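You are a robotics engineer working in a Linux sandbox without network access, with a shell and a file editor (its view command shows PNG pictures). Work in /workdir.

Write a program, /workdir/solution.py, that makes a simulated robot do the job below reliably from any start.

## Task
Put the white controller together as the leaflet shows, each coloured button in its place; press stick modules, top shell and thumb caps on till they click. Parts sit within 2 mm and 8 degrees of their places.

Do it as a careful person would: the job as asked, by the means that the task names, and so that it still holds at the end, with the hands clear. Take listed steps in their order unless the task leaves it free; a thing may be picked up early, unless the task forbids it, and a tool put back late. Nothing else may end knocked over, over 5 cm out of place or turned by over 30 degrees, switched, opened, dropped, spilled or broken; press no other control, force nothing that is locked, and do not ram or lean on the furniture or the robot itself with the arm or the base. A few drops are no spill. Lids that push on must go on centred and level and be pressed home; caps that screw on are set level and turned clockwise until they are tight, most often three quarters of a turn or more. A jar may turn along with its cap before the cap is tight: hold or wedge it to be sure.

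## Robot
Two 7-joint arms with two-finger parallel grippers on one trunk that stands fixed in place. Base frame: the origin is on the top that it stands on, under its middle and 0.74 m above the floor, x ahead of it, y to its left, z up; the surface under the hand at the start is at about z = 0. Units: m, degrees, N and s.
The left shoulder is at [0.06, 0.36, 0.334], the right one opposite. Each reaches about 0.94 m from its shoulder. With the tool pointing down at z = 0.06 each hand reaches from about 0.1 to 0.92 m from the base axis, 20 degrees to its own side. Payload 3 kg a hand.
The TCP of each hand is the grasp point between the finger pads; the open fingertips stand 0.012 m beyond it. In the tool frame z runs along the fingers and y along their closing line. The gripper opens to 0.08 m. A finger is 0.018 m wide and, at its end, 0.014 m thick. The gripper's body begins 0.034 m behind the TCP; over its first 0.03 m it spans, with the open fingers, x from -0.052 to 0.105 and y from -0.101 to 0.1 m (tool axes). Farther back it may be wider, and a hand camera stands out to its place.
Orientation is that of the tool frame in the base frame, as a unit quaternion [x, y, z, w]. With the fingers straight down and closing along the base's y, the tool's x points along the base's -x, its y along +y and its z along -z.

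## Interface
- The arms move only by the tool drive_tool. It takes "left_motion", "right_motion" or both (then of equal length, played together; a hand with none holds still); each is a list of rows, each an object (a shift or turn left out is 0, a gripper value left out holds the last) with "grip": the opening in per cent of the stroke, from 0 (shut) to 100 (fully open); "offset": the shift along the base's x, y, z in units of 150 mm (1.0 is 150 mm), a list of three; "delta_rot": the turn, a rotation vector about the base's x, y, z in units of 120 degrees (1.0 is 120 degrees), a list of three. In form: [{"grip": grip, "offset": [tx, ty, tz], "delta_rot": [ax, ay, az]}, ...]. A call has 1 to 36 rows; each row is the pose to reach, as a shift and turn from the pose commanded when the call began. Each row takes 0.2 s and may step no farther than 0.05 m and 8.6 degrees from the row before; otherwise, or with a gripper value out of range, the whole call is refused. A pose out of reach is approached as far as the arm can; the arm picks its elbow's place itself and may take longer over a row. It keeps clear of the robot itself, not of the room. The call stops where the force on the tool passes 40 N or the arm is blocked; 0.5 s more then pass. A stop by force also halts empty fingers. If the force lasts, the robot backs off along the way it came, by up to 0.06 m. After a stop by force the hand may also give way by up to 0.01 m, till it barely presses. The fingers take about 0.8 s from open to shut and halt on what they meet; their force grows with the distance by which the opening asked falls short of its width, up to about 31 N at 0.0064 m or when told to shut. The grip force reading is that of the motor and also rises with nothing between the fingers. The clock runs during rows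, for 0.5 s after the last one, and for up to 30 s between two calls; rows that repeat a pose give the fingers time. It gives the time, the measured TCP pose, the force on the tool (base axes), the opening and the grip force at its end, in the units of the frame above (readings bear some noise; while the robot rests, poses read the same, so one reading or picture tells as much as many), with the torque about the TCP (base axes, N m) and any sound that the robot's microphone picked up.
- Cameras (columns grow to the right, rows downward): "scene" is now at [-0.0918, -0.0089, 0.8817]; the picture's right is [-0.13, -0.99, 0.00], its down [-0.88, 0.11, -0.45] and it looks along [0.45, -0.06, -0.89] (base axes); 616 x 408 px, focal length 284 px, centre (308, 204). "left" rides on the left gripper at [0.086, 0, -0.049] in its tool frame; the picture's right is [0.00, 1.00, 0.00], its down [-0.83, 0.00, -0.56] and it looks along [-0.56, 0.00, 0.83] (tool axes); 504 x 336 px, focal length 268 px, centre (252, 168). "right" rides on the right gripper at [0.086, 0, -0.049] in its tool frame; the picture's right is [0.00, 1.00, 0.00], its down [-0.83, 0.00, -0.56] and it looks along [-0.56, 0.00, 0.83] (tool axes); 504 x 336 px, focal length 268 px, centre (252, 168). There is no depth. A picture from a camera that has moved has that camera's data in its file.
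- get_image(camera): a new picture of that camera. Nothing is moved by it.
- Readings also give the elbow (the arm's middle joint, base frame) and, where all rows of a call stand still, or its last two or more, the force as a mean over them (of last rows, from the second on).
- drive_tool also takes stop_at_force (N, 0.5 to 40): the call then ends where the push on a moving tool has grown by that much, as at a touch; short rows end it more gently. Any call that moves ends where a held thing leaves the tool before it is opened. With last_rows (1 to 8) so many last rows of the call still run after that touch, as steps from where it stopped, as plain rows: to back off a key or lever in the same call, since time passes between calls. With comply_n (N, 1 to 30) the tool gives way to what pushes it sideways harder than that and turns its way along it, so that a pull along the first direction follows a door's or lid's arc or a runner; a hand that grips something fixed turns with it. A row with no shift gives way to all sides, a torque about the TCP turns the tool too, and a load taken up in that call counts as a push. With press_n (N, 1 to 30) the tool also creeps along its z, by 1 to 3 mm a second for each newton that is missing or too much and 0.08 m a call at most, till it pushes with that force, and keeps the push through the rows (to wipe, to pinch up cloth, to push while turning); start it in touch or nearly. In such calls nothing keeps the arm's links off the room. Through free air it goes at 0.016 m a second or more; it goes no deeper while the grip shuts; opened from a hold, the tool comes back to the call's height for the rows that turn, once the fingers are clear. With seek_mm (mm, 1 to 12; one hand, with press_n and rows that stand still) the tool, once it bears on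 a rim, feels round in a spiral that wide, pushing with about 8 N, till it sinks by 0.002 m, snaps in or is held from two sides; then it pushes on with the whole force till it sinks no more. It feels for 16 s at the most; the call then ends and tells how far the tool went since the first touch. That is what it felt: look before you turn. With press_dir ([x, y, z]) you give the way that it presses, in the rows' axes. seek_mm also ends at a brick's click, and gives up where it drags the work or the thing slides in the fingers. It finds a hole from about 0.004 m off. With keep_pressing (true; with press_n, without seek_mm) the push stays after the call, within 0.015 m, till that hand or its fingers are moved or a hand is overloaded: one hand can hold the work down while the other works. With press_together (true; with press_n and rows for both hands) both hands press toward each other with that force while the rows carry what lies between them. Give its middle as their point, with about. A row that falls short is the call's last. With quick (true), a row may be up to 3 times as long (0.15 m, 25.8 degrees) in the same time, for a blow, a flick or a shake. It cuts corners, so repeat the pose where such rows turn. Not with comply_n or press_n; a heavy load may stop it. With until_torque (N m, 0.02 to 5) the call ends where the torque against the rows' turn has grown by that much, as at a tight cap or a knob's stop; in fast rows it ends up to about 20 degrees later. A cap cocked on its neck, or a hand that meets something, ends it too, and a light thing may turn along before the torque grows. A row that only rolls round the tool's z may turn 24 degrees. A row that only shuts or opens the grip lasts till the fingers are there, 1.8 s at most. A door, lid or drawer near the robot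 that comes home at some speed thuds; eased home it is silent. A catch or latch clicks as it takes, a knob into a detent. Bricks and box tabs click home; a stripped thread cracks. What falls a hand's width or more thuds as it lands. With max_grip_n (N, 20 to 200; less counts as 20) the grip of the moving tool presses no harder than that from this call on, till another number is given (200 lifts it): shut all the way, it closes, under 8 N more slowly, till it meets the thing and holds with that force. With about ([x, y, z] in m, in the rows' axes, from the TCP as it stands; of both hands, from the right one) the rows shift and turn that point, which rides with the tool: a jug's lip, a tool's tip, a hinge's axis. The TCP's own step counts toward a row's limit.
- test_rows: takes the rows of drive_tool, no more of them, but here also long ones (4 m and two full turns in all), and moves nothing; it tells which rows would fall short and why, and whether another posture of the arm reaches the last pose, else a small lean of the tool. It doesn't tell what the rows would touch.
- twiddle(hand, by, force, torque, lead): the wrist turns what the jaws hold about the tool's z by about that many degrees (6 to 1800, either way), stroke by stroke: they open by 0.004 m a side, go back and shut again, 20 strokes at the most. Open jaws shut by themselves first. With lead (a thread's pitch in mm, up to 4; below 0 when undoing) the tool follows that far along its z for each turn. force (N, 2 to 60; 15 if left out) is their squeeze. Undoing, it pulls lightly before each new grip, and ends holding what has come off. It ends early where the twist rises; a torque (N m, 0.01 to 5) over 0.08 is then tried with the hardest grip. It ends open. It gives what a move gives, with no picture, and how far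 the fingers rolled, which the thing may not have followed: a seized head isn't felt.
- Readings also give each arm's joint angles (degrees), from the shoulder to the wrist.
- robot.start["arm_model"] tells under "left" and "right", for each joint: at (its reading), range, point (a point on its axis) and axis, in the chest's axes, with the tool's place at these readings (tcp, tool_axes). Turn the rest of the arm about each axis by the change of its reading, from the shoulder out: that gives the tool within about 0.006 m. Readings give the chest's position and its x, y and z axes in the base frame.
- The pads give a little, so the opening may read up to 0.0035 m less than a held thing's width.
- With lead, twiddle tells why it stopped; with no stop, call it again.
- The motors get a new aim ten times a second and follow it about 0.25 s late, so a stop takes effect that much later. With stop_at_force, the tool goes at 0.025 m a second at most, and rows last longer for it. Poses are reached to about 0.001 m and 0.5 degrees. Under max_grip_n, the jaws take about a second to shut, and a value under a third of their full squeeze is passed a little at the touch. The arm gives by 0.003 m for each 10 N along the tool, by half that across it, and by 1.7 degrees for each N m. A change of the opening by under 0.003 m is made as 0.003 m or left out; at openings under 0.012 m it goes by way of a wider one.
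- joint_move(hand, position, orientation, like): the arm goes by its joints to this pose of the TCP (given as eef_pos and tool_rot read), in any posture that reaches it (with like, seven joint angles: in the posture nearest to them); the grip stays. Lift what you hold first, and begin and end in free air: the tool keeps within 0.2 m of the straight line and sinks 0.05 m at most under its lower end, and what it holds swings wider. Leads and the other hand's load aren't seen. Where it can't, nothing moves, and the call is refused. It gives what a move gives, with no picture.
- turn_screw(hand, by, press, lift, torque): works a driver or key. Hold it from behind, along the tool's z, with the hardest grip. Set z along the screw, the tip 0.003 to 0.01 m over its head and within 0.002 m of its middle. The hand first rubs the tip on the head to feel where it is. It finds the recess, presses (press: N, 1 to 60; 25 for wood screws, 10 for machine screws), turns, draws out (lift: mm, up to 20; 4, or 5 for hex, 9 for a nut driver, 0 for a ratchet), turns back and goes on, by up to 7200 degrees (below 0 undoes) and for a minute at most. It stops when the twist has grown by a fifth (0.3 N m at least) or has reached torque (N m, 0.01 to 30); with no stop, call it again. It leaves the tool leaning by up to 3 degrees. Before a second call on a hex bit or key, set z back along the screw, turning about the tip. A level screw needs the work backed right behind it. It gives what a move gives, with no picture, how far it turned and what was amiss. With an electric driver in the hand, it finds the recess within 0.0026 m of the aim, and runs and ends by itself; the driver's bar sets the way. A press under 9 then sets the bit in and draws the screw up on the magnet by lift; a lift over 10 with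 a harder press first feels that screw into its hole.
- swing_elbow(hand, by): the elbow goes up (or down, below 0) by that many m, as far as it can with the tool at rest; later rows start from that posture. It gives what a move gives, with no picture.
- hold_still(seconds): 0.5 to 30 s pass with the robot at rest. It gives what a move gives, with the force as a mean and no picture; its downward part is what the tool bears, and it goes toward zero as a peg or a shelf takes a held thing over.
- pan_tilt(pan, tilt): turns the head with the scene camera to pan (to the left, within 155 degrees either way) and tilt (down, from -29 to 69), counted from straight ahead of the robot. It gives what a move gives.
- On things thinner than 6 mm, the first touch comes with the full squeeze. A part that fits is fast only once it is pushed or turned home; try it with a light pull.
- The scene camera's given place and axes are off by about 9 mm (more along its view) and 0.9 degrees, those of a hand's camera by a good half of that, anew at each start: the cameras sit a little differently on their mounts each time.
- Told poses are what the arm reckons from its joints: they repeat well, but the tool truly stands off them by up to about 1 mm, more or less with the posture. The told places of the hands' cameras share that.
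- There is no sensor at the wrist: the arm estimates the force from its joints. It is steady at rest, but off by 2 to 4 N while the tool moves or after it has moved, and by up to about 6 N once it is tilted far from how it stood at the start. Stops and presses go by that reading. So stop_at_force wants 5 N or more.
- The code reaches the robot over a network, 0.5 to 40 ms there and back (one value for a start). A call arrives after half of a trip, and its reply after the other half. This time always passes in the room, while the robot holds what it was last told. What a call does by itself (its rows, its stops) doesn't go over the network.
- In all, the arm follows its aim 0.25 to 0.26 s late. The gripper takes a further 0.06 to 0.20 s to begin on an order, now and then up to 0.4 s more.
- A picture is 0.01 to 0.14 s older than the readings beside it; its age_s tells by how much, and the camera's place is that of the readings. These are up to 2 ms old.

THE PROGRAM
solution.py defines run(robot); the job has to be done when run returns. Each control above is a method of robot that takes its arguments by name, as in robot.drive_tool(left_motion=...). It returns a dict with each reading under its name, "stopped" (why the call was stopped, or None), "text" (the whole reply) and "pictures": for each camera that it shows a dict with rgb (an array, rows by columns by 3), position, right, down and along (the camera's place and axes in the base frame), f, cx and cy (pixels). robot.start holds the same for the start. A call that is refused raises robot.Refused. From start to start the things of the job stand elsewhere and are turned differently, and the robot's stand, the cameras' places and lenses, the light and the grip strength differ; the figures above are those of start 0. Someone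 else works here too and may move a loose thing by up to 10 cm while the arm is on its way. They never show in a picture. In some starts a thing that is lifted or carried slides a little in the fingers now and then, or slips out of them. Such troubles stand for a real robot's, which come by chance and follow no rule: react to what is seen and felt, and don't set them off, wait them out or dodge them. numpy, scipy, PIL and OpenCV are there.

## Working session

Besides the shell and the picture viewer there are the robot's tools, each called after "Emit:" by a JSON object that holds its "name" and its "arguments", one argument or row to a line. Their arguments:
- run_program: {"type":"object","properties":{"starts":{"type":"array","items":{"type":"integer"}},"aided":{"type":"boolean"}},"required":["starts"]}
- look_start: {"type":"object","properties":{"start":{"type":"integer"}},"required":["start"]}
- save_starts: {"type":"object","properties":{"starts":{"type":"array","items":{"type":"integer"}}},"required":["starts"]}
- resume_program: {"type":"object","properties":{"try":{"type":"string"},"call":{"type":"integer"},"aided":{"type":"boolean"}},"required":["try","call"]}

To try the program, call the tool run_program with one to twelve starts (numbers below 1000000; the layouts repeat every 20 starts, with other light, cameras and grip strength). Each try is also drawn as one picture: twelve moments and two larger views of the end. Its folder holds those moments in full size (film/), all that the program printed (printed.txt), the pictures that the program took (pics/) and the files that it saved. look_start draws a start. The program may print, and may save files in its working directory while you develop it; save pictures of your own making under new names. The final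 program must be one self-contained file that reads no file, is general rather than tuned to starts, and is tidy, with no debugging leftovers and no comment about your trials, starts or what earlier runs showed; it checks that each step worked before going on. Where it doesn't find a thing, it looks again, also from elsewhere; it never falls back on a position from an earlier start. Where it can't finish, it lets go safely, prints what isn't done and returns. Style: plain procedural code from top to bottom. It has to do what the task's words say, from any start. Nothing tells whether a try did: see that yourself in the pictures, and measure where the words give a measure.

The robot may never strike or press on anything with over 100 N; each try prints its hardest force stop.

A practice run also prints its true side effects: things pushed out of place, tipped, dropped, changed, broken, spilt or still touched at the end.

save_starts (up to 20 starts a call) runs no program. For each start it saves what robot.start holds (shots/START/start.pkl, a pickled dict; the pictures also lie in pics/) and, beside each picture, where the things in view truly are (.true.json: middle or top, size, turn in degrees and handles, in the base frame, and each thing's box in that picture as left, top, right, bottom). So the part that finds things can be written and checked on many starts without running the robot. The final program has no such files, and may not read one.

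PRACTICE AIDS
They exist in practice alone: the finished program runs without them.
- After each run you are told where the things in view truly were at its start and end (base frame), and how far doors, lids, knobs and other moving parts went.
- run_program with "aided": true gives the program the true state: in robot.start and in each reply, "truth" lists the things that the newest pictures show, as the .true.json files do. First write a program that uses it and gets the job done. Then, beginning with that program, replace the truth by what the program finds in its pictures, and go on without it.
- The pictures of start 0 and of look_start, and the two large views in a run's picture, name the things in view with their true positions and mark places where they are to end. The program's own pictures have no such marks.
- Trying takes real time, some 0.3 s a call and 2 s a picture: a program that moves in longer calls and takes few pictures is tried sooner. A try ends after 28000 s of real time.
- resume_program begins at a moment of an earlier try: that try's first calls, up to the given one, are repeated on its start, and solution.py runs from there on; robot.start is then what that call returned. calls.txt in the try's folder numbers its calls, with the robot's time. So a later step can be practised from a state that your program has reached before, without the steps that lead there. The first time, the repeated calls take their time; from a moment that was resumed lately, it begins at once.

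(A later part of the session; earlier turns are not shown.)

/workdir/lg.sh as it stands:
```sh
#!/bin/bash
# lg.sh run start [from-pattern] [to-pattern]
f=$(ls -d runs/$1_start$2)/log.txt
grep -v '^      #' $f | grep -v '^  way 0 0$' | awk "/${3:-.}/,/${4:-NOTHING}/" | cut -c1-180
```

Emit:
{"name": "run_program", "arguments": {
  "starts": [14,13,16,17]
}}

```text
start 14: the program ran to its end; ended at 1090 s after 690 calls; force stops 2, the hardest at 40 N; side effects: none; picture: runs/024_start14/film.png
truly, at the start (base frame, m): rumble motor middle [0.404, 0.04, 0.019], turned 18.0 degrees; rumble motor middle [0.464, -0.149, 0.019], turned -116.0 degrees; controller battery middle [0.402, -0.041, 0.011], turned -107.0 degrees; controller board middle [0.273, 0.21, 0.011], turned -90.0 degrees; button pad middle [0.373, -0.195, 0.01], turned -90.0 degrees; orange button middle [0.486, -0.046, 0.009], turned -50.0 degrees; direction pad middle [0.396, -0.294, 0.009], turned 32.0 degrees; top shell middle [0.397, 0.21, 0.016], turned -90.0 degrees; controller leaflet middle [0.608, 0.003, 0.133], turned -90.0 degrees; seal tester power switch middle [0.855, -0.155, 0.198], turned to -12.0 degrees (shut -12.0, open 12.0); work tray middle [0.345, 0.03, 0.008], turned -90.0 degrees; lower shell middle [0.316, 0.03, 0.017], turned -90.0 degrees; seal tester lid middle [0.95, -0.291, 0.282], turned to -0.0 degrees (shut 0.0, open 100.0)
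truly, at the end (base frame, m): teal button middle [0.341, 0.001, 0.033], turned 58.0 degrees; direction pad middle [0.341, 0.073, 0.032], turned 0.0 degrees; stick module middle [0.324, 0.046, 0.034], turned -90.0 degrees; stick module middle [0.324, 0.016, 0.034], turned -88.0 degrees; top shell middle [0.315, 0.03, 0.029], turned -89.0 degrees; thumb cap middle [0.324, 0.046, 0.046], turned -172.0 degrees; thumb cap middle [0.324, 0.016, 0.046], turned -77.0 degrees; seal tester lid middle [0.95, -0.291, 0.282], turned to -0.0 degrees (shut 0.0, open 100.0); seal tester middle [0.95, -0.296, 0.197], turned -180.0 degrees; controller leaflet middle [0.608, 0.003, 0.133], turned -90.0 degrees
truly, parts that move: seal tester power switch turns from -12 (shut) to 12 (open) degrees: -12 at the start, -12 to -12 on the way, -12 at the end; seal tester lid turns from 0 (shut) to 100 (open) degrees: -0 at the start, -0 to -0 on the way, -0 at the end

start 13: the program ran to its end; ended at 856 s after 543 calls; force stops 0; side effects: none; picture: runs/024_start13/film.png
truly, at the start (base frame, m): rumble motor middle [0.503, -0.123, 0.01], turned -93.0 degrees; rumble motor middle [0.439, -0.095, 0.019], turned -27.0 degrees; controller battery middle [0.373, -0.112, 0.011], turned -90.0 degrees; controller board middle [0.255, 0.217, 0.011], turned -171.0 degrees; button pad middle [0.471, -0.231, 0.01], turned -79.0 degrees; direction pad middle [0.343, -0.211, 0.016], turned 86.0 degrees; stick module middle [0.289, -0.093, 0.015], turned 122.0 degrees; top shell middle [0.398, 0.21, 0.016], turned -90.0 degrees; controller leaflet middle [0.621, 0.034, 0.133], turned -90.0 degrees; seal tester lid middle [0.95, -0.291, 0.282], turned to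 -0.0 degrees (shut 0.0, open 100.0); seal tester middle [0.95, -0.296, 0.197], turned -180.0 degrees; phone middle [0.95, 0.0, 0.145], turned 87.0 degrees
truly, at the end (base frame, m): controller board middle [0.337, 0.029, 0.022], turned -89.0 degrees; button pad middle [0.342, -0.013, 0.026], turned -89.0 degrees; teal button middle [0.342, -0.001, 0.033], turned -53.0 degrees; direction pad middle [0.34, 0.071, 0.032], turned 93.0 degrees; stick module middle [0.324, 0.043, 0.034], turned -90.0 degrees; stick module middle [0.324, 0.014, 0.034], turned 92.0 degrees; top shell middle [0.314, 0.028, 0.029], turned -87.0 degrees; thumb cap middle [0.324, 0.043, 0.046], turned -89.0 degrees; thumb cap middle [0.324, 0.014, 0.046], turned -58.0 degrees; seal tester lid middle [0.95, -0.291, 0.282], turned to -0.0 degrees (shut 0.0, open 100.0); seal tester middle [0.95, -0.296, 0.197], turned -180.0 degrees
truly, parts that move: seal tester lid turns from 0 (shut) to 100 (open) degrees: -0 at the start, -0 to -0 on the way, -0 at the end

start 16: the program ran to its end; ended at 795 s after 493 calls; force stops 0; side effects: none; picture: runs/024_start16/film.png
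truly, at the start (base frame, m): rumble motor middle [0.491, 0.096, 0.01], turned -89.0 degrees; rumble motor middle [0.394, 0.078, 0.019], turned -74.0 degrees; controller battery middle [0.444, -0.039, 0.011], turned 64.0 degrees; controller board middle [0.273, 0.21, 0.011], turned -90.0 degrees; button pad middle [0.477, -0.196, 0.01], turned -1.0 degrees; orange button middle [0.46, 0.045, 0.016], turned 22.0 degrees; direction pad middle [0.442, -0.309, 0.009], turned 57.0 degrees; top shell middle [0.398, 0.21, 0.016], turned -90.0 degrees; seal tester power switch middle [0.855, -0.156, 0.198], turned to -12.0 degrees (shut -12.0, open 12.0); controller leaflet middle [0.618, 0.06, 0.133], turned -88.0 degrees; work tray middle [0.345, 0.03, 0.008], turned -90.0 degrees; lower shell middle [0.316, 0.03, 0.017], turned -90.0 degrees; seal tester middle [0.95, -0.296, 0.197], turned -180.0 degrees
truly, at the end (base frame, m): button pad middle [0.343, -0.01, 0.029], turned -89.0 degrees; teal button middle [0.342, 0.002, 0.036], turned -9.0 degrees; direction pad middle [0.341, 0.074, 0.035], turned 91.0 degrees; stick module middle [0.324, 0.047, 0.035], turned -90.0 degrees; stick module middle [0.325, 0.017, 0.035], turned 1.0 degrees; top shell middle [0.315, 0.03, 0.029], turned -89.0 degrees; thumb cap middle [0.323, 0.047, 0.047], turned -90.0 degrees; thumb cap middle [0.323, 0.017, 0.047], turned 91.0 degrees; seal tester lid middle [0.95, -0.291, 0.282], turned to -0.0 degrees (shut 0.0, open 100.0); seal tester middle [0.95, -0.296, 0.197], turned -180.0 degrees
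truly, parts that move: seal tester power switch turns from -12 (shut) to 12 (open) degrees: -12 at the start, -12 to -12 on the way, -12 at the end; seal tester lid turns from 0 (shut) to 100 (open) degrees: -0 at the start, -0 to -0 on the way, -0 at the end

start 17: the program ran to its end; ended at 1504 s after 906 calls; force stops 1, the hardest at 43 N; side effects: none; picture: runs/024_start17/film.png
truly, at the start (base frame, m): rumble motor middle [0.401, 0.096, 0.019], turned 156.0 degrees; rumble motor middle [0.471, -0.123, 0.019], turned 59.0 degrees; controller battery middle [0.406, -0.128, 0.011], turned 171.0 degrees; controller board middle [0.259, 0.192, 0.011], turned 23.0 degrees; button pad middle [0.348, -0.282, 0.003], turned 71.0 degrees; yellow button middle [0.429, -0.044, 0.016], turned 79.0 degrees; purple button middle [0.484, -0.045, 0.005], turned -89.0 degrees; orange button middle [0.443, 0.03, 0.016], turned -5.0 degrees; teal button middle [0.465, -0.018, 0.016], turned 174.0 degrees; direction pad middle [0.448, -0.219, 0.016], turned -13.0 degrees; top shell middle [0.398, 0.21, 0.016], turned -90.0 degrees; controller leaflet middle [0.604, 0.023, 0.133], turned -88.0 degrees; work tray middle [0.345, 0.03, 0.008], turned -90.0 degrees; lower shell middle [0.316, 0.03, 0.017], turned -90.0 degrees
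truly, at the end (base frame, m): controller board middle [0.335, 0.03, 0.024], turned -90.0 degrees; button pad middle [0.339, -0.012, 0.027], turned 91.0 degrees; yellow button middle [0.355, -0.01, 0.033], turned -128.0 degrees; purple button middle [0.357, -0.018, 0.015], turned 22.0 degrees; orange button middle [0.326, -0.012, 0.036], turned -56.0 degrees; teal button middle [0.34, 0.0, 0.034], turned 170.0 degrees; direction pad middle [0.339, 0.072, 0.034], turned 1.0 degrees; stick module middle [0.322, 0.045, 0.037], turned -90.0 degrees; stick module middle [0.322, 0.015, 0.036], turned -89.0 degrees; top shell middle [0.314, 0.03, 0.034], turned -89.0 degrees; thumb cap middle [0.267, -0.084, 0.014], turned -65.0 degrees; thumb cap middle [0.257, -0.15, 0.014], turned -90.0 degrees; seal tester lid middle [0.95, -0.291, 0.282], turned to -0.0 degrees (shut 0.0, open 100.0); seal tester middle [0.95, -0.296, 0.197], turned -180.0 degrees; controller leaflet middle [0.604, 0.023, 0.133], turned -88.0 degrees
truly, parts that move: seal tester lid turns from 0 (shut) to 100 (open) degrees: -0 at the start, -0 to -0 on the way, -0 at the end
Not finished: the top shell could not be put in - still to be put in: top shell, cap, cap
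```

```bash
cd /workdir && for s in 14 13; do echo == $s; ./lg.sh 024 $s STEP | grep -v "way\|found\|assembly\|carrier\|  held\|taken" | cut -c1-230 | head -120; done
```

```text
== 14
STEP battery t=81
  plan battery right direct [401.62 -41.12  23.45   0.     0.     0.   163.04] 56
  seen battery [401.94 -40.93  11.45] moved [0.32 0.19 0.  ] tilt 0.0 yaw 73 score 0.75
  plan battery right direct [401.91 -40.92  23.45   0.     0.     0.   163.15] 56
  INJECT [2. 0. 0.]
  SEEK [-3.27 -0.06 -0.1 ] [] 0.8] | stopped in row 2 (right hand): it sank and bears again, or is held from two sides; the commanded pose is now the measured one
  CHECK battery 0.80 [ 0.28  0.22 -0.04] [0.38 0.05 0.16] False 0.80 0.45
STEP motor t=133
  plan motor right direct [403.76  39.8   30.45   0.     0.     0.   181.01] 30
  seen motor [403.8   40.03  19.2 ] moved [0.05 0.23 0.  ] tilt 0.0 yaw 16 score 0.55
  plan motor right direct [403.81  40.04  30.45   0.     0.     0.   181.42] 30
  INJECT [-1.5  1.4  0. ]
  SEEK [ 1.46  0.19 -0.8 ] [] 0.8] | stopped in row 2 (right hand): it sank and bears again, or is held from two sides; the commanded pose is now the measured one
  CHECK motor 0.54 [-0.15 -0.2   0.58] [-1.04  0.09  1.15] False 0.54 0.53
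STEP motor t=166
  plan motor right direct [ 464.14 -148.41   30.45    0.      0.      0.     20.94] 30
  seen motor [ 463.94 -149.1    19.2 ] moved [-0.21 -0.69  0.  ] tilt 0.0 yaw -115 score 0.53
  plan motor right direct [ 463.92 -149.13   30.45    0.      0.      0.     20.17] 30
  INJECT [ 0.2 -2.   0. ]
  SEEK [-0.93  1.34 -0.4 ] [] 0.8] | stopped in row 2 (right hand): it sank and bears again, or is held from two sides; the commanded pose is now the measured one
  CHECK motor 0.56 [ 0.33 -0.32  0.5 ] [ 0.81 -0.62 -0.75] False 0.56 0.37
STEP board t=199
  plan board right direct [273.67 230.24  20.35   0.     0.     0.    89.77] 56.3
  seen board [273.21 209.93  10.5 ] moved [-0.59 -0.31  0.  ] tilt 0.0 yaw -90 score 0.48
  plan board right direct [272.92 229.92  20.35   0.     0.     0.    90.19] 56.3
  INJECT [1.2 1.6 0. ]
  SEEK [ 0.18 -2.25  1.2 ] [] 0.8] | stopped in row 2 (right hand): it sank and bears again, or is held from two sides; the commanded pose is now the measured one
  CHECK board 0.61 [ 0.31  0.28 -0.1 ] [-0.16  0.05  0.02] False 0.61 0.37
STEP module t=236
  plan module right direct [312.97 -99.87  25.45   0.     0.     0.   180.01] 26
  seen module [312.98 -99.9   18.45] moved [ 0.01 -0.03  0.  ] tilt 0.0 yaw 0 score 0.57
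  plan module right direct [312.98 -99.88  25.45   0.     0.     0.   180.04] 26
  INJECT [-2.  -0.3  0. ]
  CHECK module 0.58 [-0.12 -0.36  1.18] [-0.64  0.04 -0.12] False 0.58 0.61
STEP module t=279
  plan module left direct [ 312.94 -149.79   25.45    0.      0.      0.    -90.08] 26
  seen module [ 312.64 -150.43   18.45] moved [-0.29 -0.65  0.  ] tilt 0.0 yaw -0 score 0.60
  plan module left direct [ 312.65 -150.4    25.45    0.      0.      0.    -90.31] 26
  INJECT [ 1.7 -1.1  0. ]
  CHECK module 0.73 [-0.02 -0.19  1.28] [-0.85 -0.12  0.85] False 0.73 0.73
STEP direction pad t=325
  plan direction pad left direct [ 395.73 -293.54   17.4     0.      0.      0.    -57.76] 34
  seen direction pad [ 395.42 -294.99    8.65] moved [-0.31 -1.44  0.  ] tilt 0.0 yaw 32 score 0.58
  plan direction pad left direct [ 395.13 -294.54   17.4     0.      0.      0.    -57.96] 34
  INJECT [-0.5  1.9  0. ]
  CHECK direction pad 0.60 [ 0.03 -0.19 -0.02] [-0.93 -0.05  0.26] False 0.60 0.47
STEP button pad t=355
  plan button pad left direct [ 373.21 -194.51   22.45    0.      0.      0.    -89.79] 49.4
  seen button pad [ 372.72 -195.44   10.6 ] moved [-0.49 -0.93  0.  ] tilt 0.0 yaw -0 score 0.69
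  plan button pad left direct [ 372.7  -195.42   22.45    0.      0.      0.    -90.31] 49.4
  INJECT [-0.9 -1.8  0. ]
  SEEK [-0.67  1.23 -1.1 ] [] 0.8] | stopped in row 2 (left hand): it sank and bears again, or is held from two sides; the commanded pose is now the measured one
  CHECK button pad 0.66 [-0.19 -0.04  0.1 ] [-0.12 -0.24  1.5 ] False 0.66 0.37
STEP teal button t=395
  plan teal button left direct [476.74  92.28  21.39   0.     0.     0.   -14.79] 19
  seen teal button [468.66  93.33  15.95] moved [-4.7   0.15  8.06] tilt 0.0 yaw 0 score 0.60
  plan teal button left direct [471.98  92.47  26.45   0.     0.     0.   -14.43] 19
  INJECT [1.9 0.7 0. ]
  SEEK [-1.33 -2.14 -0.3 ] [] 0.8] | stopped in row 2 (left hand): it sank and bears again, or is held from two sides; the commanded pose is now the measured one
  CHECK teal button 0.58 [-0.   -0.11 -0.44] [1.12 3.52 0.02] False 0.58 0.56
STEP yellow button t=439
  plan yellow button left direct [461.69   7.91  26.45   0.     0.     0.   -30.24] 19
  seen yellow button [462.05   7.26  15.95] moved [ 0.36 -0.65  0.  ] tilt 0.0 yaw 0 score 0.62
  plan yellow button left direct [462.15   7.17  26.45   0.     0.     0.   -29.79] 19
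  INJECT [-1.8  0.8  0. ]
  SEEK [ 3.43  2.36 -0.6 ] [] 0.8] | stopped in row 2 (left hand): it sank and bears again, or is held from two sides; the commanded pose is now the measured one
  CHECK yellow button 0.65 [ 0.46  0.26 -0.27] [ 0.22 -1.19 -0.12] False 0.65 0.50
STEP purple button t=482
  plan purple button left direct [355.28 -92.37  26.45   0.     0.     0.   -44.95] 19
  seen purple button [352.63 -90.32  15.95] moved [-0.18 -0.42  0.  ] tilt 0.0 yaw -1 score 0.63
  plan purple button left direct [355.   -92.75  26.45   0.     0.     0.   -45.91] 19
  INJECT [ 0.8 -1.8  0. ]
  SEEK [-2.78 -2.87 -1.07] [] 0.8] | stopped in row 2 (left hand): it sank and bears again, or is held from two sides; the commanded pose is now the measured one
  CHECK purple button 0.56 [-0.09 -0.09  0.79] [1.88 1.89 0.02] False 0.56 0.58
STEP orange button t=525
  plan orange button left direct [483.37 -44.5   21.4    0.     0.     0.   -14.92] 19
  seen orange button [486.2  -46.91   7.9 ] moved [-0.56 -1.52  0.  ] tilt 0.0 yaw 0 score 0.61
  plan orange button left direct [482.54 -45.87  21.4    0.     0.     0.   -14.59] 19
  INJECT [0.6 1.9 0. ]
  SEEK [ 3.06  0.36 -1.43] [] 0.8] | stopped in row 2 (left hand): it sank and bears again, or is held from two sides; the commanded pose is now the measured one
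  CHECK orange button 0.33 [ 0.2  -0.01  0.35] [-0.88 -1.09  0.05] False 0.33 0.35
STEP top shell t=566
  plan top shell left direct [420.47 209.51  25.45   0.     0.     0.   -90.19] 68
  seen top shell [397.31 209.57  16.6 ] moved [-0.66 -0.02  0.  ] tilt 0.0 yaw -90 score 0.71
  plan top shell left direct [419.71 209.44  25.45   0.     0.     0.   -90.28] 68
  INJECT [-1.7 -1.   0. ]
  CHECK top shell 0.70 [ 0.7  -0.39  2.31] [ 0.29  0.04 -0.12] False 0.33 0.70
  CHECK top shell 0.74 [0.77 0.32 1.01] [ 0.32  0.04 -0.58] False 0.74 0.74
  plan top shell left direct [338.23  29.15  39.06   0.     0.     0.   -90.68] 68
  seen top shell [315.83  29.35  30.  ] moved [ 0.15 -0.06 -0.08] tilt 0.4 yaw -91 score 0.59
  plan top shell left direct [338.39  29.14  39.     0.     0.     0.   -90.56] 68
  INJECT [ 2.  -0.4  0. ]
  SEEK [-1.26  0.96  1.25] [] 0.8] | stops so far: 2, the hardest at 40 N | stopped in row 2 (left hand): it sank and bears again, or is held from two sides; the commanded pose is 
  CHECK top shell 0.76 [-0.2   0.44  1.07] [ 0.32  0.16 -0.07] False 0.76 0.70
  CHECK top shell 0.65 [0.41 1.02 0.87] [ 0.32 -0.25  0.25] False 0.65 0.50
  plan top shell left direct [338.93  29.5   38.92   0.     0.     0.   -89.86] 68
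  seen top shell [316.08  29.46  29.91] moved [-0.3  -0.02 -0.04] tilt 0.3 yaw -90 score 0.68
  plan top shell left direct [338.63  29.46  38.89   0.     0.     0.   -90.03] 68
  INJECT [-1.1  1.6  0. ]
  SEEK [ 1.04 -1.29  0.84] [] 0.8] | stops so far: 2, the hardest at 40 N | stopped in row 2 (left hand): it sank and bears again, or is held from two sides; the commanded pose is 
  CHECK top shell 0.73 [-0.37 -0.06  0.94] [0.3  0.02 0.52] False 0.73 0.67
  CHECK top shell 0.65 [0.3  0.68 0.98] [0.22 0.14 0.44] False 0.65 0.70
  plan top shell left direct [338.59  29.61  39.03   0.     0.     0.   -89.66] 68
  seen top shell [316.07  28.89  29.82] moved [ 0.01 -0.56 -0.27] tilt 0.3 yaw -90 score 0.61
  plan top shell left direct [338.61  29.04  38.78   0.     0.     0.   -89.65] 68
  INJECT [-0.3 -2.   0. ]
  SEEK [0.45 1.5  0.93] [] 0.8] | stops so far: 2, the hardest at 40 N | stopped in row 2 (left hand): it sank and bears again, or is held from two sides; the commanded pose is now
  CHECK top shell 0.70 [ 0.29 -0.01  0.65] [ 0.27 -0.08 -0.27] False 0.70 0.67
  CHECK top shell 0.63 [0.85 0.9  0.83] [ 0.33 -0.19 -0.16] False 0.63 0.61
  plan top shell left direct [338.8   29.07  38.88   0.     0.     0.   -90.26] 68
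  seen top shell [316.26  29.04  29.98] moved [ 0.01 -0.16  0.08] tilt 0.3 yaw -90 score 0.70
  plan top shell left direct [338.81  28.85  38.95   0.     0.     0.   -90.49] 68
  INJECT [1.5 1.3 0. ]
  SEEK [-1.34 -1.55  0.8 ] [] 0.8] | stops so far: 2, the hardest at 40 N | stopped in row 2 (left hand): it sank and bears again, or is held from two sides; the commanded pose is 
  CHECK top shell 0.76 [0.18 0.48 0.71] [ 0.31 -0.02 -0.7 ] False 0.76 0.48
  CHECK top shell 0.49 [0.54 0.65 1.01] [ 0.59 -0.25 -0.06] False 0.49 0.51
  plan top shell left direct [338.56  29.37  39.06   0.     0.     0.   -90.16] 68
  seen top shell [316.5   29.3   29.97] moved [ 0.54 -0.18 -0.  ] tilt 0.4 yaw -91 score 0.63
  plan top shell left direct [339.05  28.97  38.95   0.     0.     0.   -90.73] 68
  INJECT [-2.   0.1  0. ]
== 13
STEP battery t=81
  plan battery right direct [ 373.9  -112.08   23.15    0.      0.      0.    178.72] 56
  seen battery [ 373.38 -112.12   11.15] moved [-0.52 -0.04  0.  ] tilt 0.0 yaw 89 score 0.74
  plan battery right direct [ 373.33 -112.12   23.15    0.      0.      0.    179.43] 56
  INJECT [2. 0. 0.]
  CHECK battery 0.79 [-0.03 -0.29 -0.15] [0.28 0.03 0.06] False 0.79 0.31
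STEP motor t=135
  plan motor right direct [440.48 -96.11  30.15   0.     0.     0.   182.86] 30
  seen motor [438.84 -94.98  18.9 ] moved [-1.64  1.13  0.  ] tilt 0.0 yaw -29 score 0.48
  plan motor right direct [438.82 -94.95  30.15   0.     0.     0.   180.98] 30
  INJECT [-1.5  1.4  0. ]
  SEEK [ 1.77 -1.81 -0.3 ] [] 2.8] | stopped in row 2 (right hand): it sank and bears again, or is held from two sides; the commanded pose is now the measured one
  CHECK motor 0.58 [-0.09  0.21  0.21] [0.44 0.19 1.72] False 0.58 0.46
STEP motor t=172
  plan motor right move [ 499.28 -124.5    16.26   -0.    -11.      0.     -2.52] 30
  seen motor [ 503.72 -123.18    9.52] moved [-0.3   1.54 -0.24] tilt 91.0 yaw -5 score 0.66
  plan motor right move [ 498.98 -122.91   15.96    0.    -11.      0.     -3.17] 30
  put down [ 417.98 -174.24   22.74    0.    -11.98    0.    120.  ] tilt 90.00000000000001
  plan motor right move [ 415.07 -169.08   22.84   -0.     51.      0.    119.75] 30
  seen motor [ 415.89 -170.28   16.31] moved [ 0.19 -0.11 -0.8 ] tilt 91.6 yaw 120 score 0.45
  plan motor right move [ 414.25 -167.47   23.75   -0.     51.      0.    120.28] 30
  put down [ 422.61 -154.64   24.04    0.    -32.      0.    150.  ] tilt 8.635485590627377
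  plan motor right direct [ 417.91 -151.05   30.15    0.      0.      0.     90.03] 30
  seen motor [ 418.   -151.53   18.9 ] moved [ 0.09 -0.48  0.  ] tilt 0.0 yaw 70 score 0.52
  plan motor right direct [ 418.   -151.57   30.15    0.      0.      0.    145.14] 30
  INJECT [ 0.2 -2.   0. ]
  CHECK motor 0.64 [ 0.57  0.01 -0.19] [-0.58  0.05 -1.18] False 0.64 0.49
STEP board t=270
  plan board right direct [274.84 221.2   20.05   0.     0.     0.     8.6 ] 56.3
  seen board [255.01 217.4   10.2 ] moved [-0.09 -0.58  0.  ] tilt 0.0 yaw -171 score 0.58
  plan board right direct [274.79 220.48  20.05   0.     0.     0.     8.68] 56.3
  INJECT [1.2 1.6 0. ]
  SEEK [-1.94 -1.3   1.4 ] [] 2.8] | stopped in row 2 (right hand): it sank and bears again, or is held from two sides; the commanded pose is now the measured one
  CHECK board 0.63 [-0.05  0.17 -0.55] [-0.12  0.02 -0.16] False 0.63 0.44
STEP module t=310
  plan module left move [292.49 -98.87  29.83  -0.   -22.     0.   -66.16] 21
  seen module [289.6  -92.48  15.28] moved [ 0.04 -0.24  0.7 ] tilt 88.8 yaw 110 score 0.41
  plan module left move [ 292.6  -101.22   30.17   -0.    -22.      0.    -71.05] 21
  put down [ 364.81 -124.26   22.49    0.     51.      0.    -60.  ] tilt 15.830716028674907
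  plan module left direct [ 357.94 -112.77   25.15    0.      0.      0.    -60.06] 26
  seen module [ 359.98 -113.53   18.15] moved [ 2.04 -0.76  0.  ] tilt 0.0 yaw 31 score 0.53
  plan module left direct [ 359.94 -113.45   25.15    0.      0.      0.    -58.76] 26
  INJECT [-2.  -0.3  0. ]
STEP module t=367
  plan module left move [ 302.48 -149.42   27.23   -0.     39.      0.    -64.02] 26
  seen module [ 301.95 -150.91   15.69] moved [-1.07 -0.38  0.03] tilt 90.7 yaw -70 score 0.63
  plan module left move [ 301.51 -149.74   28.1    -0.     39.      0.    -69.33] 26
  put down [ 346.55 -135.9    23.3     0.    -32.      0.   -210.  ] tilt 19.707580692660905
  plan module left direct [ 338.71 -131.23   25.15    0.      0.      0.   -210.09] 26
  seen module [ 338.52 -131.99   18.15] moved [-0.19 -0.76  0.  ] tilt 0.0 yaw 60 score 0.54
  plan module left direct [ 338.55 -132.03   25.15    0.      0.      0.   -210.31] 26
  INJECT [ 1.7 -1.1  0. ]
  SEEK [-1.63  0.16  0.5 ] [] 2.8] | stopped in row 2 (left hand): it sank and bears again, or is held from two sides; the commanded pose is now the measured one
STEP direction pad t=441
  plan direction pad left direct [ 344.71 -210.91   25.15    0.      0.      0.    -94.18] 34
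  seen direction pad [ 343.47 -211.38   16.4 ] moved [-1.24 -0.47  0.  ] tilt 0.0 yaw 85 score 0.50
  plan direction pad left direct [ 343.45 -211.44   25.15    0.      0.      0.    -94.76] 34
  INJECT [-0.5  1.9  0. ]
  SEEK [-0.57 -3.13 -0.2 ] [] 2.8] | stopped in row 2 (left hand): it sank and bears again, or is held from two sides; the commanded pose is now the measured one
  CHECK direction pad 0.55 [-0.44  0.51 -0.31] [ 0.15 -0.2  -0.44] False 0.55 0.46
STEP button pad t=482
  plan button pad left direct [ 471.35 -231.88   22.15    0.      0.      0.    -79.65] 49.4
  seen button pad [ 471.49 -231.07   10.3 ] moved [0.13 0.81 0.  ] tilt 0.0 yaw 10 score 0.50
  plan button pad left direct [ 471.49 -231.04   22.15    0.      0.      0.    -79.98] 49.4
  INJECT [-0.9 -1.8  0. ]
  SEEK [-0.36  1.13 -0.6 ] [] 2.8] | stopped in row 2 (left hand): it sank and bears again, or is held from two sides; the commanded pose is now the measured one
  CHECK button pad 0.52 [-0.37 -0.35 -0.15] [-0.77  0.    1.73] False 0.52 0.34
STEP teal button t=522
  plan teal button left direct [411.35 -10.52  26.15   0.     0.     0.   -90.1 ] 19
  seen teal button [411.55  -9.63  12.24] moved [ 0.2 -2.6 -3.4] tilt 97.7 yaw 84 score 0.36
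  plan teal button left move [411.44 -10.61  22.11   0.     0.     0.   -96.37] 19
  put down [ 356.13 -171.92   21.04    0.      7.71    0.    -90.  ] tilt 90.0
  plan teal button right move [ 356.2  -164.16   22.9    -0.     51.      0.     89.92] 19
  seen teal button [ 355.97 -165.33   15.65] moved [-0.22  3.83  3.97] tilt 0.0 yaw -0 score 0.61
  plan teal button right direct [ 357.71 -168.39   26.15    0.      0.      0.    119.95] 19
  INJECT [1.9 0.7 0. ]
  SEEK [-2.19  2.97  0.2 ] [] 2.8] | stopped in row 2 (right hand): it sank and bears again, or is held from two sides; the commanded pose is now the measured one
  CHECK teal button 0.37 [ 0.5  -0.1   0.93] [1.35 0.01 0.09] False 0.37 0.42
STEP yellow button t=601
  plan yellow button right direct [465.94 -29.62  26.15   0.     0.     0.   134.78] 19
  seen yellow button [463.77 -29.26  15.65] moved [-2.17  0.36  0.  ] tilt 0.0 yaw -0 score 0.62
  plan yellow button right direct [463.78 -29.29  26.15   0.     0.     0.   134.72] 19
  INJECT [-1.8  0.8  0. ]
  SEEK [ 2.81  1.58 -0.5 ] [] 2.8] | stopped in row 2 (right hand): it sank and bears again, or is held from two sides; the commanded pose is now the measured one
  CHECK yellow button 0.66 [0.14 0.06 0.12] [-1.42  1.22  0.15] False 0.66 0.59
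STEP purple button t=643
  plan purple button right direct [411.68 -81.98  26.15   0.     0.     0.   134.41] 19
  seen purple button [407.67 -79.22  15.65] moved [-1.56  0.26  0.  ] tilt 0.0 yaw -1 score 0.80
  plan purple button right direct [410.11 -81.77  26.15   0.     0.     0.   133.7 ] 19
  INJECT [ 0.8 -1.8  0. ]
  SEEK [-1.96  3.13 -0.1 ] [] 2.8] | stopped in row 2 (right hand): it sank and bears again, or is held from two sides; the commanded pose is now the measured one
  CHECK purple button 0.59 [-0.67 -0.2  -0.7 ] [-0.31 -0.55 -0.14] False 0.59 0.51
STEP orange button t=688
  plan orange button right direct [460.71 100.79  29.15   0.     0.     0.    44.84] 19
  seen orange button [460.45 103.84  15.65] moved [-2.74  0.58  0.  ] tilt 0.0 yaw 0 score 0.72
  plan orange button right direct [458.06 101.41  29.15   0.     0.     0.    45.34] 19
  INJECT [0.6 1.9 0. ]
  SEEK [-0.87 -1.08 -0.7 ] [] 2.8] | stopped in row 2 (right hand): it sank and bears again, or is held from two sides; the commanded pose is now the measured one
  CHECK orange button 0.37 [-0.13  0.24 -0.55] [-0.85  0.15 -0.15] False 0.37 0.36
STEP top shell t=729
  plan top shell right direct [420.1  209.26  25.15   0.     0.     0.    89.43] 68
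  seen top shell [396.77 210.09  16.3 ] moved [-0.84  0.6   0.  ] tilt 0.0 yaw -90 score 0.71
  plan top shell right direct [419.24 209.99  25.15   0.     0.     0.    89.59] 68
  INJECT [-1.7 -1.   0. ]
  SEEK [ 0.14 -0.67  1.  ] [] 2.8]
STEP cap t=774
  plan cap right direct [257.91 -98.91  25.15   0.     0.     0.    89.82] 29
  seen cap [ 255.98 -101.31   14.35] moved [-1.94 -2.4   0.  ] tilt 0.0 yaw -1 score 0.64
  plan cap left direct [ 255.97 -101.28   25.15    0.      0.      0.   -105.95] 29
  seen cap [ 256.82 -101.01   14.35] moved [0.85 0.27 0.  ] tilt 0.0 yaw -0 score 0.56
  plan cap left direct [ 256.79 -100.97   25.15    0.      0.      0.   -105.13] 29
  INJECT [ 2.  -0.4  0. ]
  SEEK [-2.05  1.94  2.8 ] [] 2.8] | stopped in row 2 (left hand): it sank and bears again, or is held from two sides; the commanded pose is now the measured one
STEP cap t=820
  plan cap left direct [ 258.49 -149.26   25.15    0.      0.      0.   -104.69] 29
  seen cap [ 256.69 -151.27   14.35] moved [-1.8  -2.02  0.  ] tilt 0.0 yaw -0 score 0.63
  plan cap left direct [ 256.7  -151.28   25.15    0.      0.      0.   -105.17] 29
  INJECT [-1.1  1.6  0. ]
```

```bash
cd /workdir && awk '/STEP module/,/STEP direction/' runs/024_start14/log.txt | grep -A12 'above' | head -44 | sed 's/\[[-0-9 ]*\] {/{/' | cut -c1-250; grep -h "heard" runs/024_start14/log.txt | sed "s/.*'heard'/heard/" | cut -c1-40 | sort | uniq -c;  grep -h "heard" runs/0{19,24}_start*/log.txt | sed "s/.*'heard'/heard/" | cut -d, -f1 | sort | uniq -c
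```

```text
      #170 r above [323.5  44.   45.4] err [-0.1  0.  -0.2] F [-0.1, 1.6, -1.0] gap 14.8 [  50   23    6  139   -7   18 -118] 
      #171 r drive {'stop_at_force': 8} [323.4  44.2  43.3] err [-0.2  0.2  5. ] F [-1.4, 0.4, 0.5] gap 14.8 {'stopped': 'stopped in r', 'stopped in row 6 (right ': 'the force on the tool changed by as much as was asked; the commanded p'}
      #171 r touch [323.4  44.2  43.3] err [-0.2  0.2  2.2] F [-1.4, 0.4, 0.5] gap 14.8 {'stopped': 'stopped in r', 'stopped in row 6 (right ': 'the force on the tool changed by as much as was asked; the commanded p'}
      #172 r drive {'stop_at_force': 18} [323.9  44.8  42.4] err [0.5 0.6 8.1] F [-1.8, -0.5, 1.8] gap 14.8 {'stopped': 'stopped in r', 'stopped in row 9 (right ': 'the force on the tool changed by as much as was asked; the commanded p'}
      #173 r drive {'stop_at_force': 26} [324.4  44.4  41.5] err [ 0.5 -0.4 10.8] F [-1.7, 0.5, 1.7] gap 14.8 {'stopped': 'stopped in r', 'stopped in row 12 (right': 'the force on the tool changed by as much as was asked; the commanded p'}
      #174 r drive  [323.5  44.   40.8] err [-0.9 -0.4 -0.7] F [-1.1, 0.5, -0.7] gap 20.8 [  50   24    6  139   -8   17 -117] 
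      #175 r drive  [323.8  44.1  53.5] err [-0.6 -0.3  0. ] F [-0.3, 0.2, -1.1] gap 20.8 [  49   22    7  140   -8   19 -118] 
  way 0 0
      #176 r drive  [284.5  43.1  92.7] err [-1.1 -1.2 -0.3] F [-0.5, -1.3, -0.6] gap 59.6 [  50   13   10  145   -6   22 -115] 
      #178 r drive  [324.9  43.4  64.9] err [-0.7 -0.9 -0.1] F [-3.0, 0.9, 0.1] gap 59.6 [  47   20    8  140   -8   21 -117] 
  assembly 0.62 [-0.77  0.13  0.03] 0.35
  carrier board 0.57 [-0.55  0.31  0.05] 0.11
  CHECK module 0.58 [-0.12 -0.36  1.18] [-0.64  0.04 -0.12] False 0.58 0.61
--
      #202 l above [326.   13.1  45.4] err [-0.2  0.1 -0.1] F [-0.7, 0.4, -2.0] gap 14.8 [ 54  19  -1 148   2  14 -38] 
      #203 l drive {'stop_at_force': 8} [326.3  12.9  43.4] err [ 0.1 -0.1  5.3] F [-0.7, 0.3, -1.2] gap 14.8 {'stopped': 'stopped in r', 'stopped in row 5 (left h': 'the force on the tool changed by as much as was asked; the commanded p'}
      #203 l touch [326.3  12.9  43.4] err [ 0.1 -0.1  2.4] F [-0.7, 0.3, -1.2] gap 14.8 {'stopped': 'stopped in r', 'stopped in row 5 (left h': 'the force on the tool changed by as much as was asked; the commanded p'}
      #204 l drive {'stop_at_force': 18} [326.6  12.6  43.1] err [ 0.3 -0.3  8.7] F [-1.8, 0.7, 3.2] gap 14.8 {'stopped': 'stopped in r', 'stopped in row 8 (left h': 'the force on the tool changed by as much as was asked; the commanded p'}
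      #205 l drive {'stop_at_force': 26} [325.9  13.   41.8] err [-0.7  0.4 10.4] F [-4.2, 2.1, 1.3] gap 14.8 {'stopped': 'stopped in r', 'stopped in row 11 (left ': 'the force on the tool changed by as much as was asked; the commanded p'}
      #206 l drive  [325.9  13.   41.8] err [0. 0. 0.] F [-1.2, 0.4, -1.0] gap 20.8 [ 54  19  -1 148   1  13 -38] 
      #207 l drive  [325.7  13.   54. ] err [-0.2  0.   0.2] F [-1.7, 0.7, -2.3] gap 20.8 [ 54  17  -1 148   1  14 -38] 
  way 0 0
      #208 l drive  [324.3 -25.7  93. ] err [-0.4  0.3  0. ] F [-0.7, 0.6, -1.6] gap 59.6 [ 55  14   0 144   1  23 -35] 
      #210 l drive  [325.   14.2  65.5] err [0.5 0.2 0.5] F [-0.5, 1.6, 0.0] gap 59.6 [ 53  15   0 149   1  16 -38] 
  assembly 0.66 [ 0.92 -0.32  0.42] -0.31
  carrier board 0.59 [ 0.49 -0.41  0.49] 0.37
  CHECK module 0.73 [-0.02 -0.19  1.28] [-0.85 -0.12  0.85] False 0.73 0.73
      1 heard: 'pop'}
      1 heard: 'snap', 'stopped in row 11 (right
      2 heard: 'snap', 'stopped in row 8 (left h
      1 heard: 'snap'}
      1 heard: 'snap, snap'}
      1   SEEK [ 0.29 -0.17  3.3 ] [] 63.9] | heard: pop | stopped in row 2 (left hand): it sank and bears again
      3 heard: 'pop'
      1 heard: 'pop'}
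      2 heard: 'snap
     46 heard: 'snap'
      1 heard: 'snap'}
```

```bash
cd /workdir && for s in 16 17; do echo == $s; ./lg.sh 024 $s 'STEP board' | grep -v "way\|found\|assembly\|carrier\|  held\|taken\|plan\|  seen" | sed 's/\[\] .*hand)://; s/; the commanded.*//' | cut -c1-130 | head -64; done
```

```text
== 16
STEP board t=296
  INJECT [1.2 1.6 0. ]
  SEEK [-1.65  0.48  1.3 ]  it sank and bears again, or is held from two sides
  CHECK board 0.59 [-0.11 -0.   -0.11] [-0.47  0.07 -0.03] False 0.59 0.41
STEP module t=341
  INJECT [-2.  -0.3  0. ]
STEP module t=370
  INJECT [ 1.7 -1.1  0. ]
STEP direction pad t=408
  INJECT [-0.5  1.9  0. ]
  SEEK [ 0.76 -0.8  -1.45]  it sank and bears again, or is held from two sides
  CHECK direction pad 0.54 [-0.4  -0.26 -0.33] [0.62 0.61 0.16] False 0.54 0.45
STEP button pad t=448
  put down [ 404.76 -189.82   20.59   -0.     -3.72    0.      0.  ] tilt 8.537736462515939e-07
  INJECT [-0.9 -1.8  0. ]
  SEEK [ 1.66  0.27 -0.8 ]  it sank and bears again, or is held from two sides
  CHECK button pad 0.67 [1.16 0.13 0.1 ] [-0.11  0.1  -0.08] False 0.52 0.67
STEP teal button t=514
  INJECT [1.9 0.7 0. ]
  SEEK [-4.89 -0.53  0.  ]  it sank and bears again, or is held from two sides
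  CHECK teal button 0.57 [-0.49  0.44 -0.43] [ 1.14  0.54 -0.1 ] False 0.57 0.50
STEP yellow button t=555
  INJECT [-1.8  0.8  0. ]
  SEEK [ 3.95  2.08 -0.5 ]  it sank and bears again, or is held from two sides
  CHECK yellow button 0.64 [ 0.45  0.31 -0.11] [ 0.37 -0.44  0.  ] False 0.64 0.51
STEP purple button t=595
  INJECT [ 0.8 -1.8  0. ]
  SEEK [ 0.41  2.91 -1.3 ]  it sank and bears again, or is held from two sides
  CHECK purple button 0.50 [ 0.29 -0.24 -0.54] [0.21 0.08 0.08] False 0.50 0.48
STEP orange button t=638
  INJECT [0.6 1.9 0. ]
  CHECK orange button 0.62 [-0.79 -0.28 -0.33] [-0.09  2.16 -0.1 ] False 0.62 0.58
STEP top shell t=677
  INJECT [-1.7 -1.   0. ]
STEP cap t=712
  INJECT [ 2.  -0.4  0. ]
  SEEK [-3.   -1.07  2.3 ]  it sank and bears again, or is held from two sides
STEP cap t=750
  INJECT [-1.1  1.6  0. ]
  SEEK [ 0.29 -0.17  3.3 ]  it sank and bears again, or is held from two sides
== 17
STEP board t=374
  INJECT [-2.  -0.3  0. ]
  SEEK [ 2.14 -0.96  1.9 ]  it sank and bears again, or is held from two sides
  CHECK board 0.53 [0.74 0.19 0.32] [ 0.11 -0.17 -0.49] False 0.53 0.39
STEP module t=410
  INJECT [ 1.7 -1.1  0. ]
  SEEK [-3.2   0.21  0.8 ]  it sank and bears again, or is held from two sides
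STEP module t=448
  put down [ 370.19 -129.75   22.81    0.    -32.      0.    180.  ] tilt 6.48323757964857
  INJECT [-0.5  1.9  0. ]
STEP direction pad t=508
  INJECT [-0.9 -1.8  0. ]
  SEEK [ 1.64  4.47 -0.5 ]  it sank and bears again, or is held from 
  CHECK direction pad 0.45 [ 1.07 -0.66 -0.76] [-1.48  0.75  0.76] False 0.45 0.31
STEP button pad t=546
  INJECT [1.9 0.7 0. ]
  SEEK [-2.1  -2.28 -1.25]  it sank and bears again, or is held from t
  CHECK button pad 0.58 [-0.33 -0.09 -0.03] [0.23 0.45 0.49] False 0.58 0.44
STEP teal button t=591
  INJECT [-1.8  0.8  0. ]
  SEEK [ 1.75  2.86 -0.8 ]  it sank and bears again, or is held from t
  CHECK teal button 0.26 [ 0.63  0.03 -1.07] [-0.12 -0.64 -0.08] False 0.26 0.24
STEP yellow button t=631
  INJECT [ 0.8 -1.8  0. ]
  SEEK [-1.59  0.24 -0.6 ]  it sank and bears again, or is held from t
  CHECK yellow button 0.60 [ 0.61 -0.87 -0.57] [ 0.82 -1.21 -0.03] False 0.60 0.56
STEP purple button t=670
  put down [ 376.26 -154.24   21.69   -0.    -14.1     0.   -120.  ] tilt 89.99999999999999
  put down [ 368.87 -149.78   22.81    0.    -32.      0.   -180.  ] tilt 8.324079685256963
  INJECT [0.6 1.9 0. ]
  SEEK [ 0.64  0.19 -1.2 ]  it sank and bears again, or is held from t
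  CHECK purple button 0.48 [1.25 0.15 0.2 ] [-1.11  0.95  0.05] False 0.48 0.29
STEP orange button t=774
  INJECT [-1.7 -1.   0. ]
  SEEK [-1.16 -3.6  -0.5 ] []  63.5] | hardest press of base, trunk or arm so far: 35 N | stops so far: 1
  CHECK orange button 0.33 [0.31 1.17 0.15] [1.09 2.2  0.06] False 0.33 0.30
STEP top shell t=826
  INJECT [ 2.  -0.4  0. ]
  SEEK [-0.7   2.12  8.  ]  it sank and bears again, or is held from t
  SEEK [-6.4  -0.38  2.5 ]  it sank and bears again, or is held from t
  CHECK top shell 0.19 [0.55 0.24 2.24] [ 0.8   0.54 -0.29] False 0.11 0.19
  INJECT [-1.1  1.6  0. ]
  SEEK [-3.41  3.84  2.03]  it sank and bears again, or is held from t
  CHECK top shell 0.14 [-0.14  0.25  0.34] [1.4  0.24 0.13] False 0.14 0.11
  INJECT [-0.3 -2.   0. ]
  SEEK [-0.57  2.05  2.73]  it sank and bears again, or is held from t
  CHECK top shell 0.70 [-0.48 -0.45  4.16] [ 0.93 -0.23  0.18] False 0.28 0.70
  CHECK top shell 0.67 [-0.01 -0.02  4.62] [0.94 0.6  0.  ] False 0.16 0.67
  INJECT [1.5 1.3 0. ]
  SEEK [-5.3  -1.4   4.61]  it sank and bears aga
  SEEK [-2.1  -0.3   4.01]  it sank and bears aga
  SEEK [-1.6  -1.4   4.11]  it sank and bears aga
  SEEK [-5.2   4.3   4.91] []  63.5] | hardest press of base, trunk or arm so far: 35 N | stops so far: 2, the hardest at 43 N
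  put down [ 419.99 -148.27   24.89    0.      0.      0.    -90.  ] tilt 0.0
  INJECT [-2.   0.1  0. ]
  SEEK [-0.39  0.73  3.7 ]  it sank and bears ag
  CHECK top shell 0.14 [-0.79 -0.12 -0.37] [-1.07  0.98  0.15] False 0.14 0.16
  NO PLAN
  NO PLAN
  NO PLAN
  NO PLAN
  NO PLAN
  NO PLAN
  NO PLAN
```

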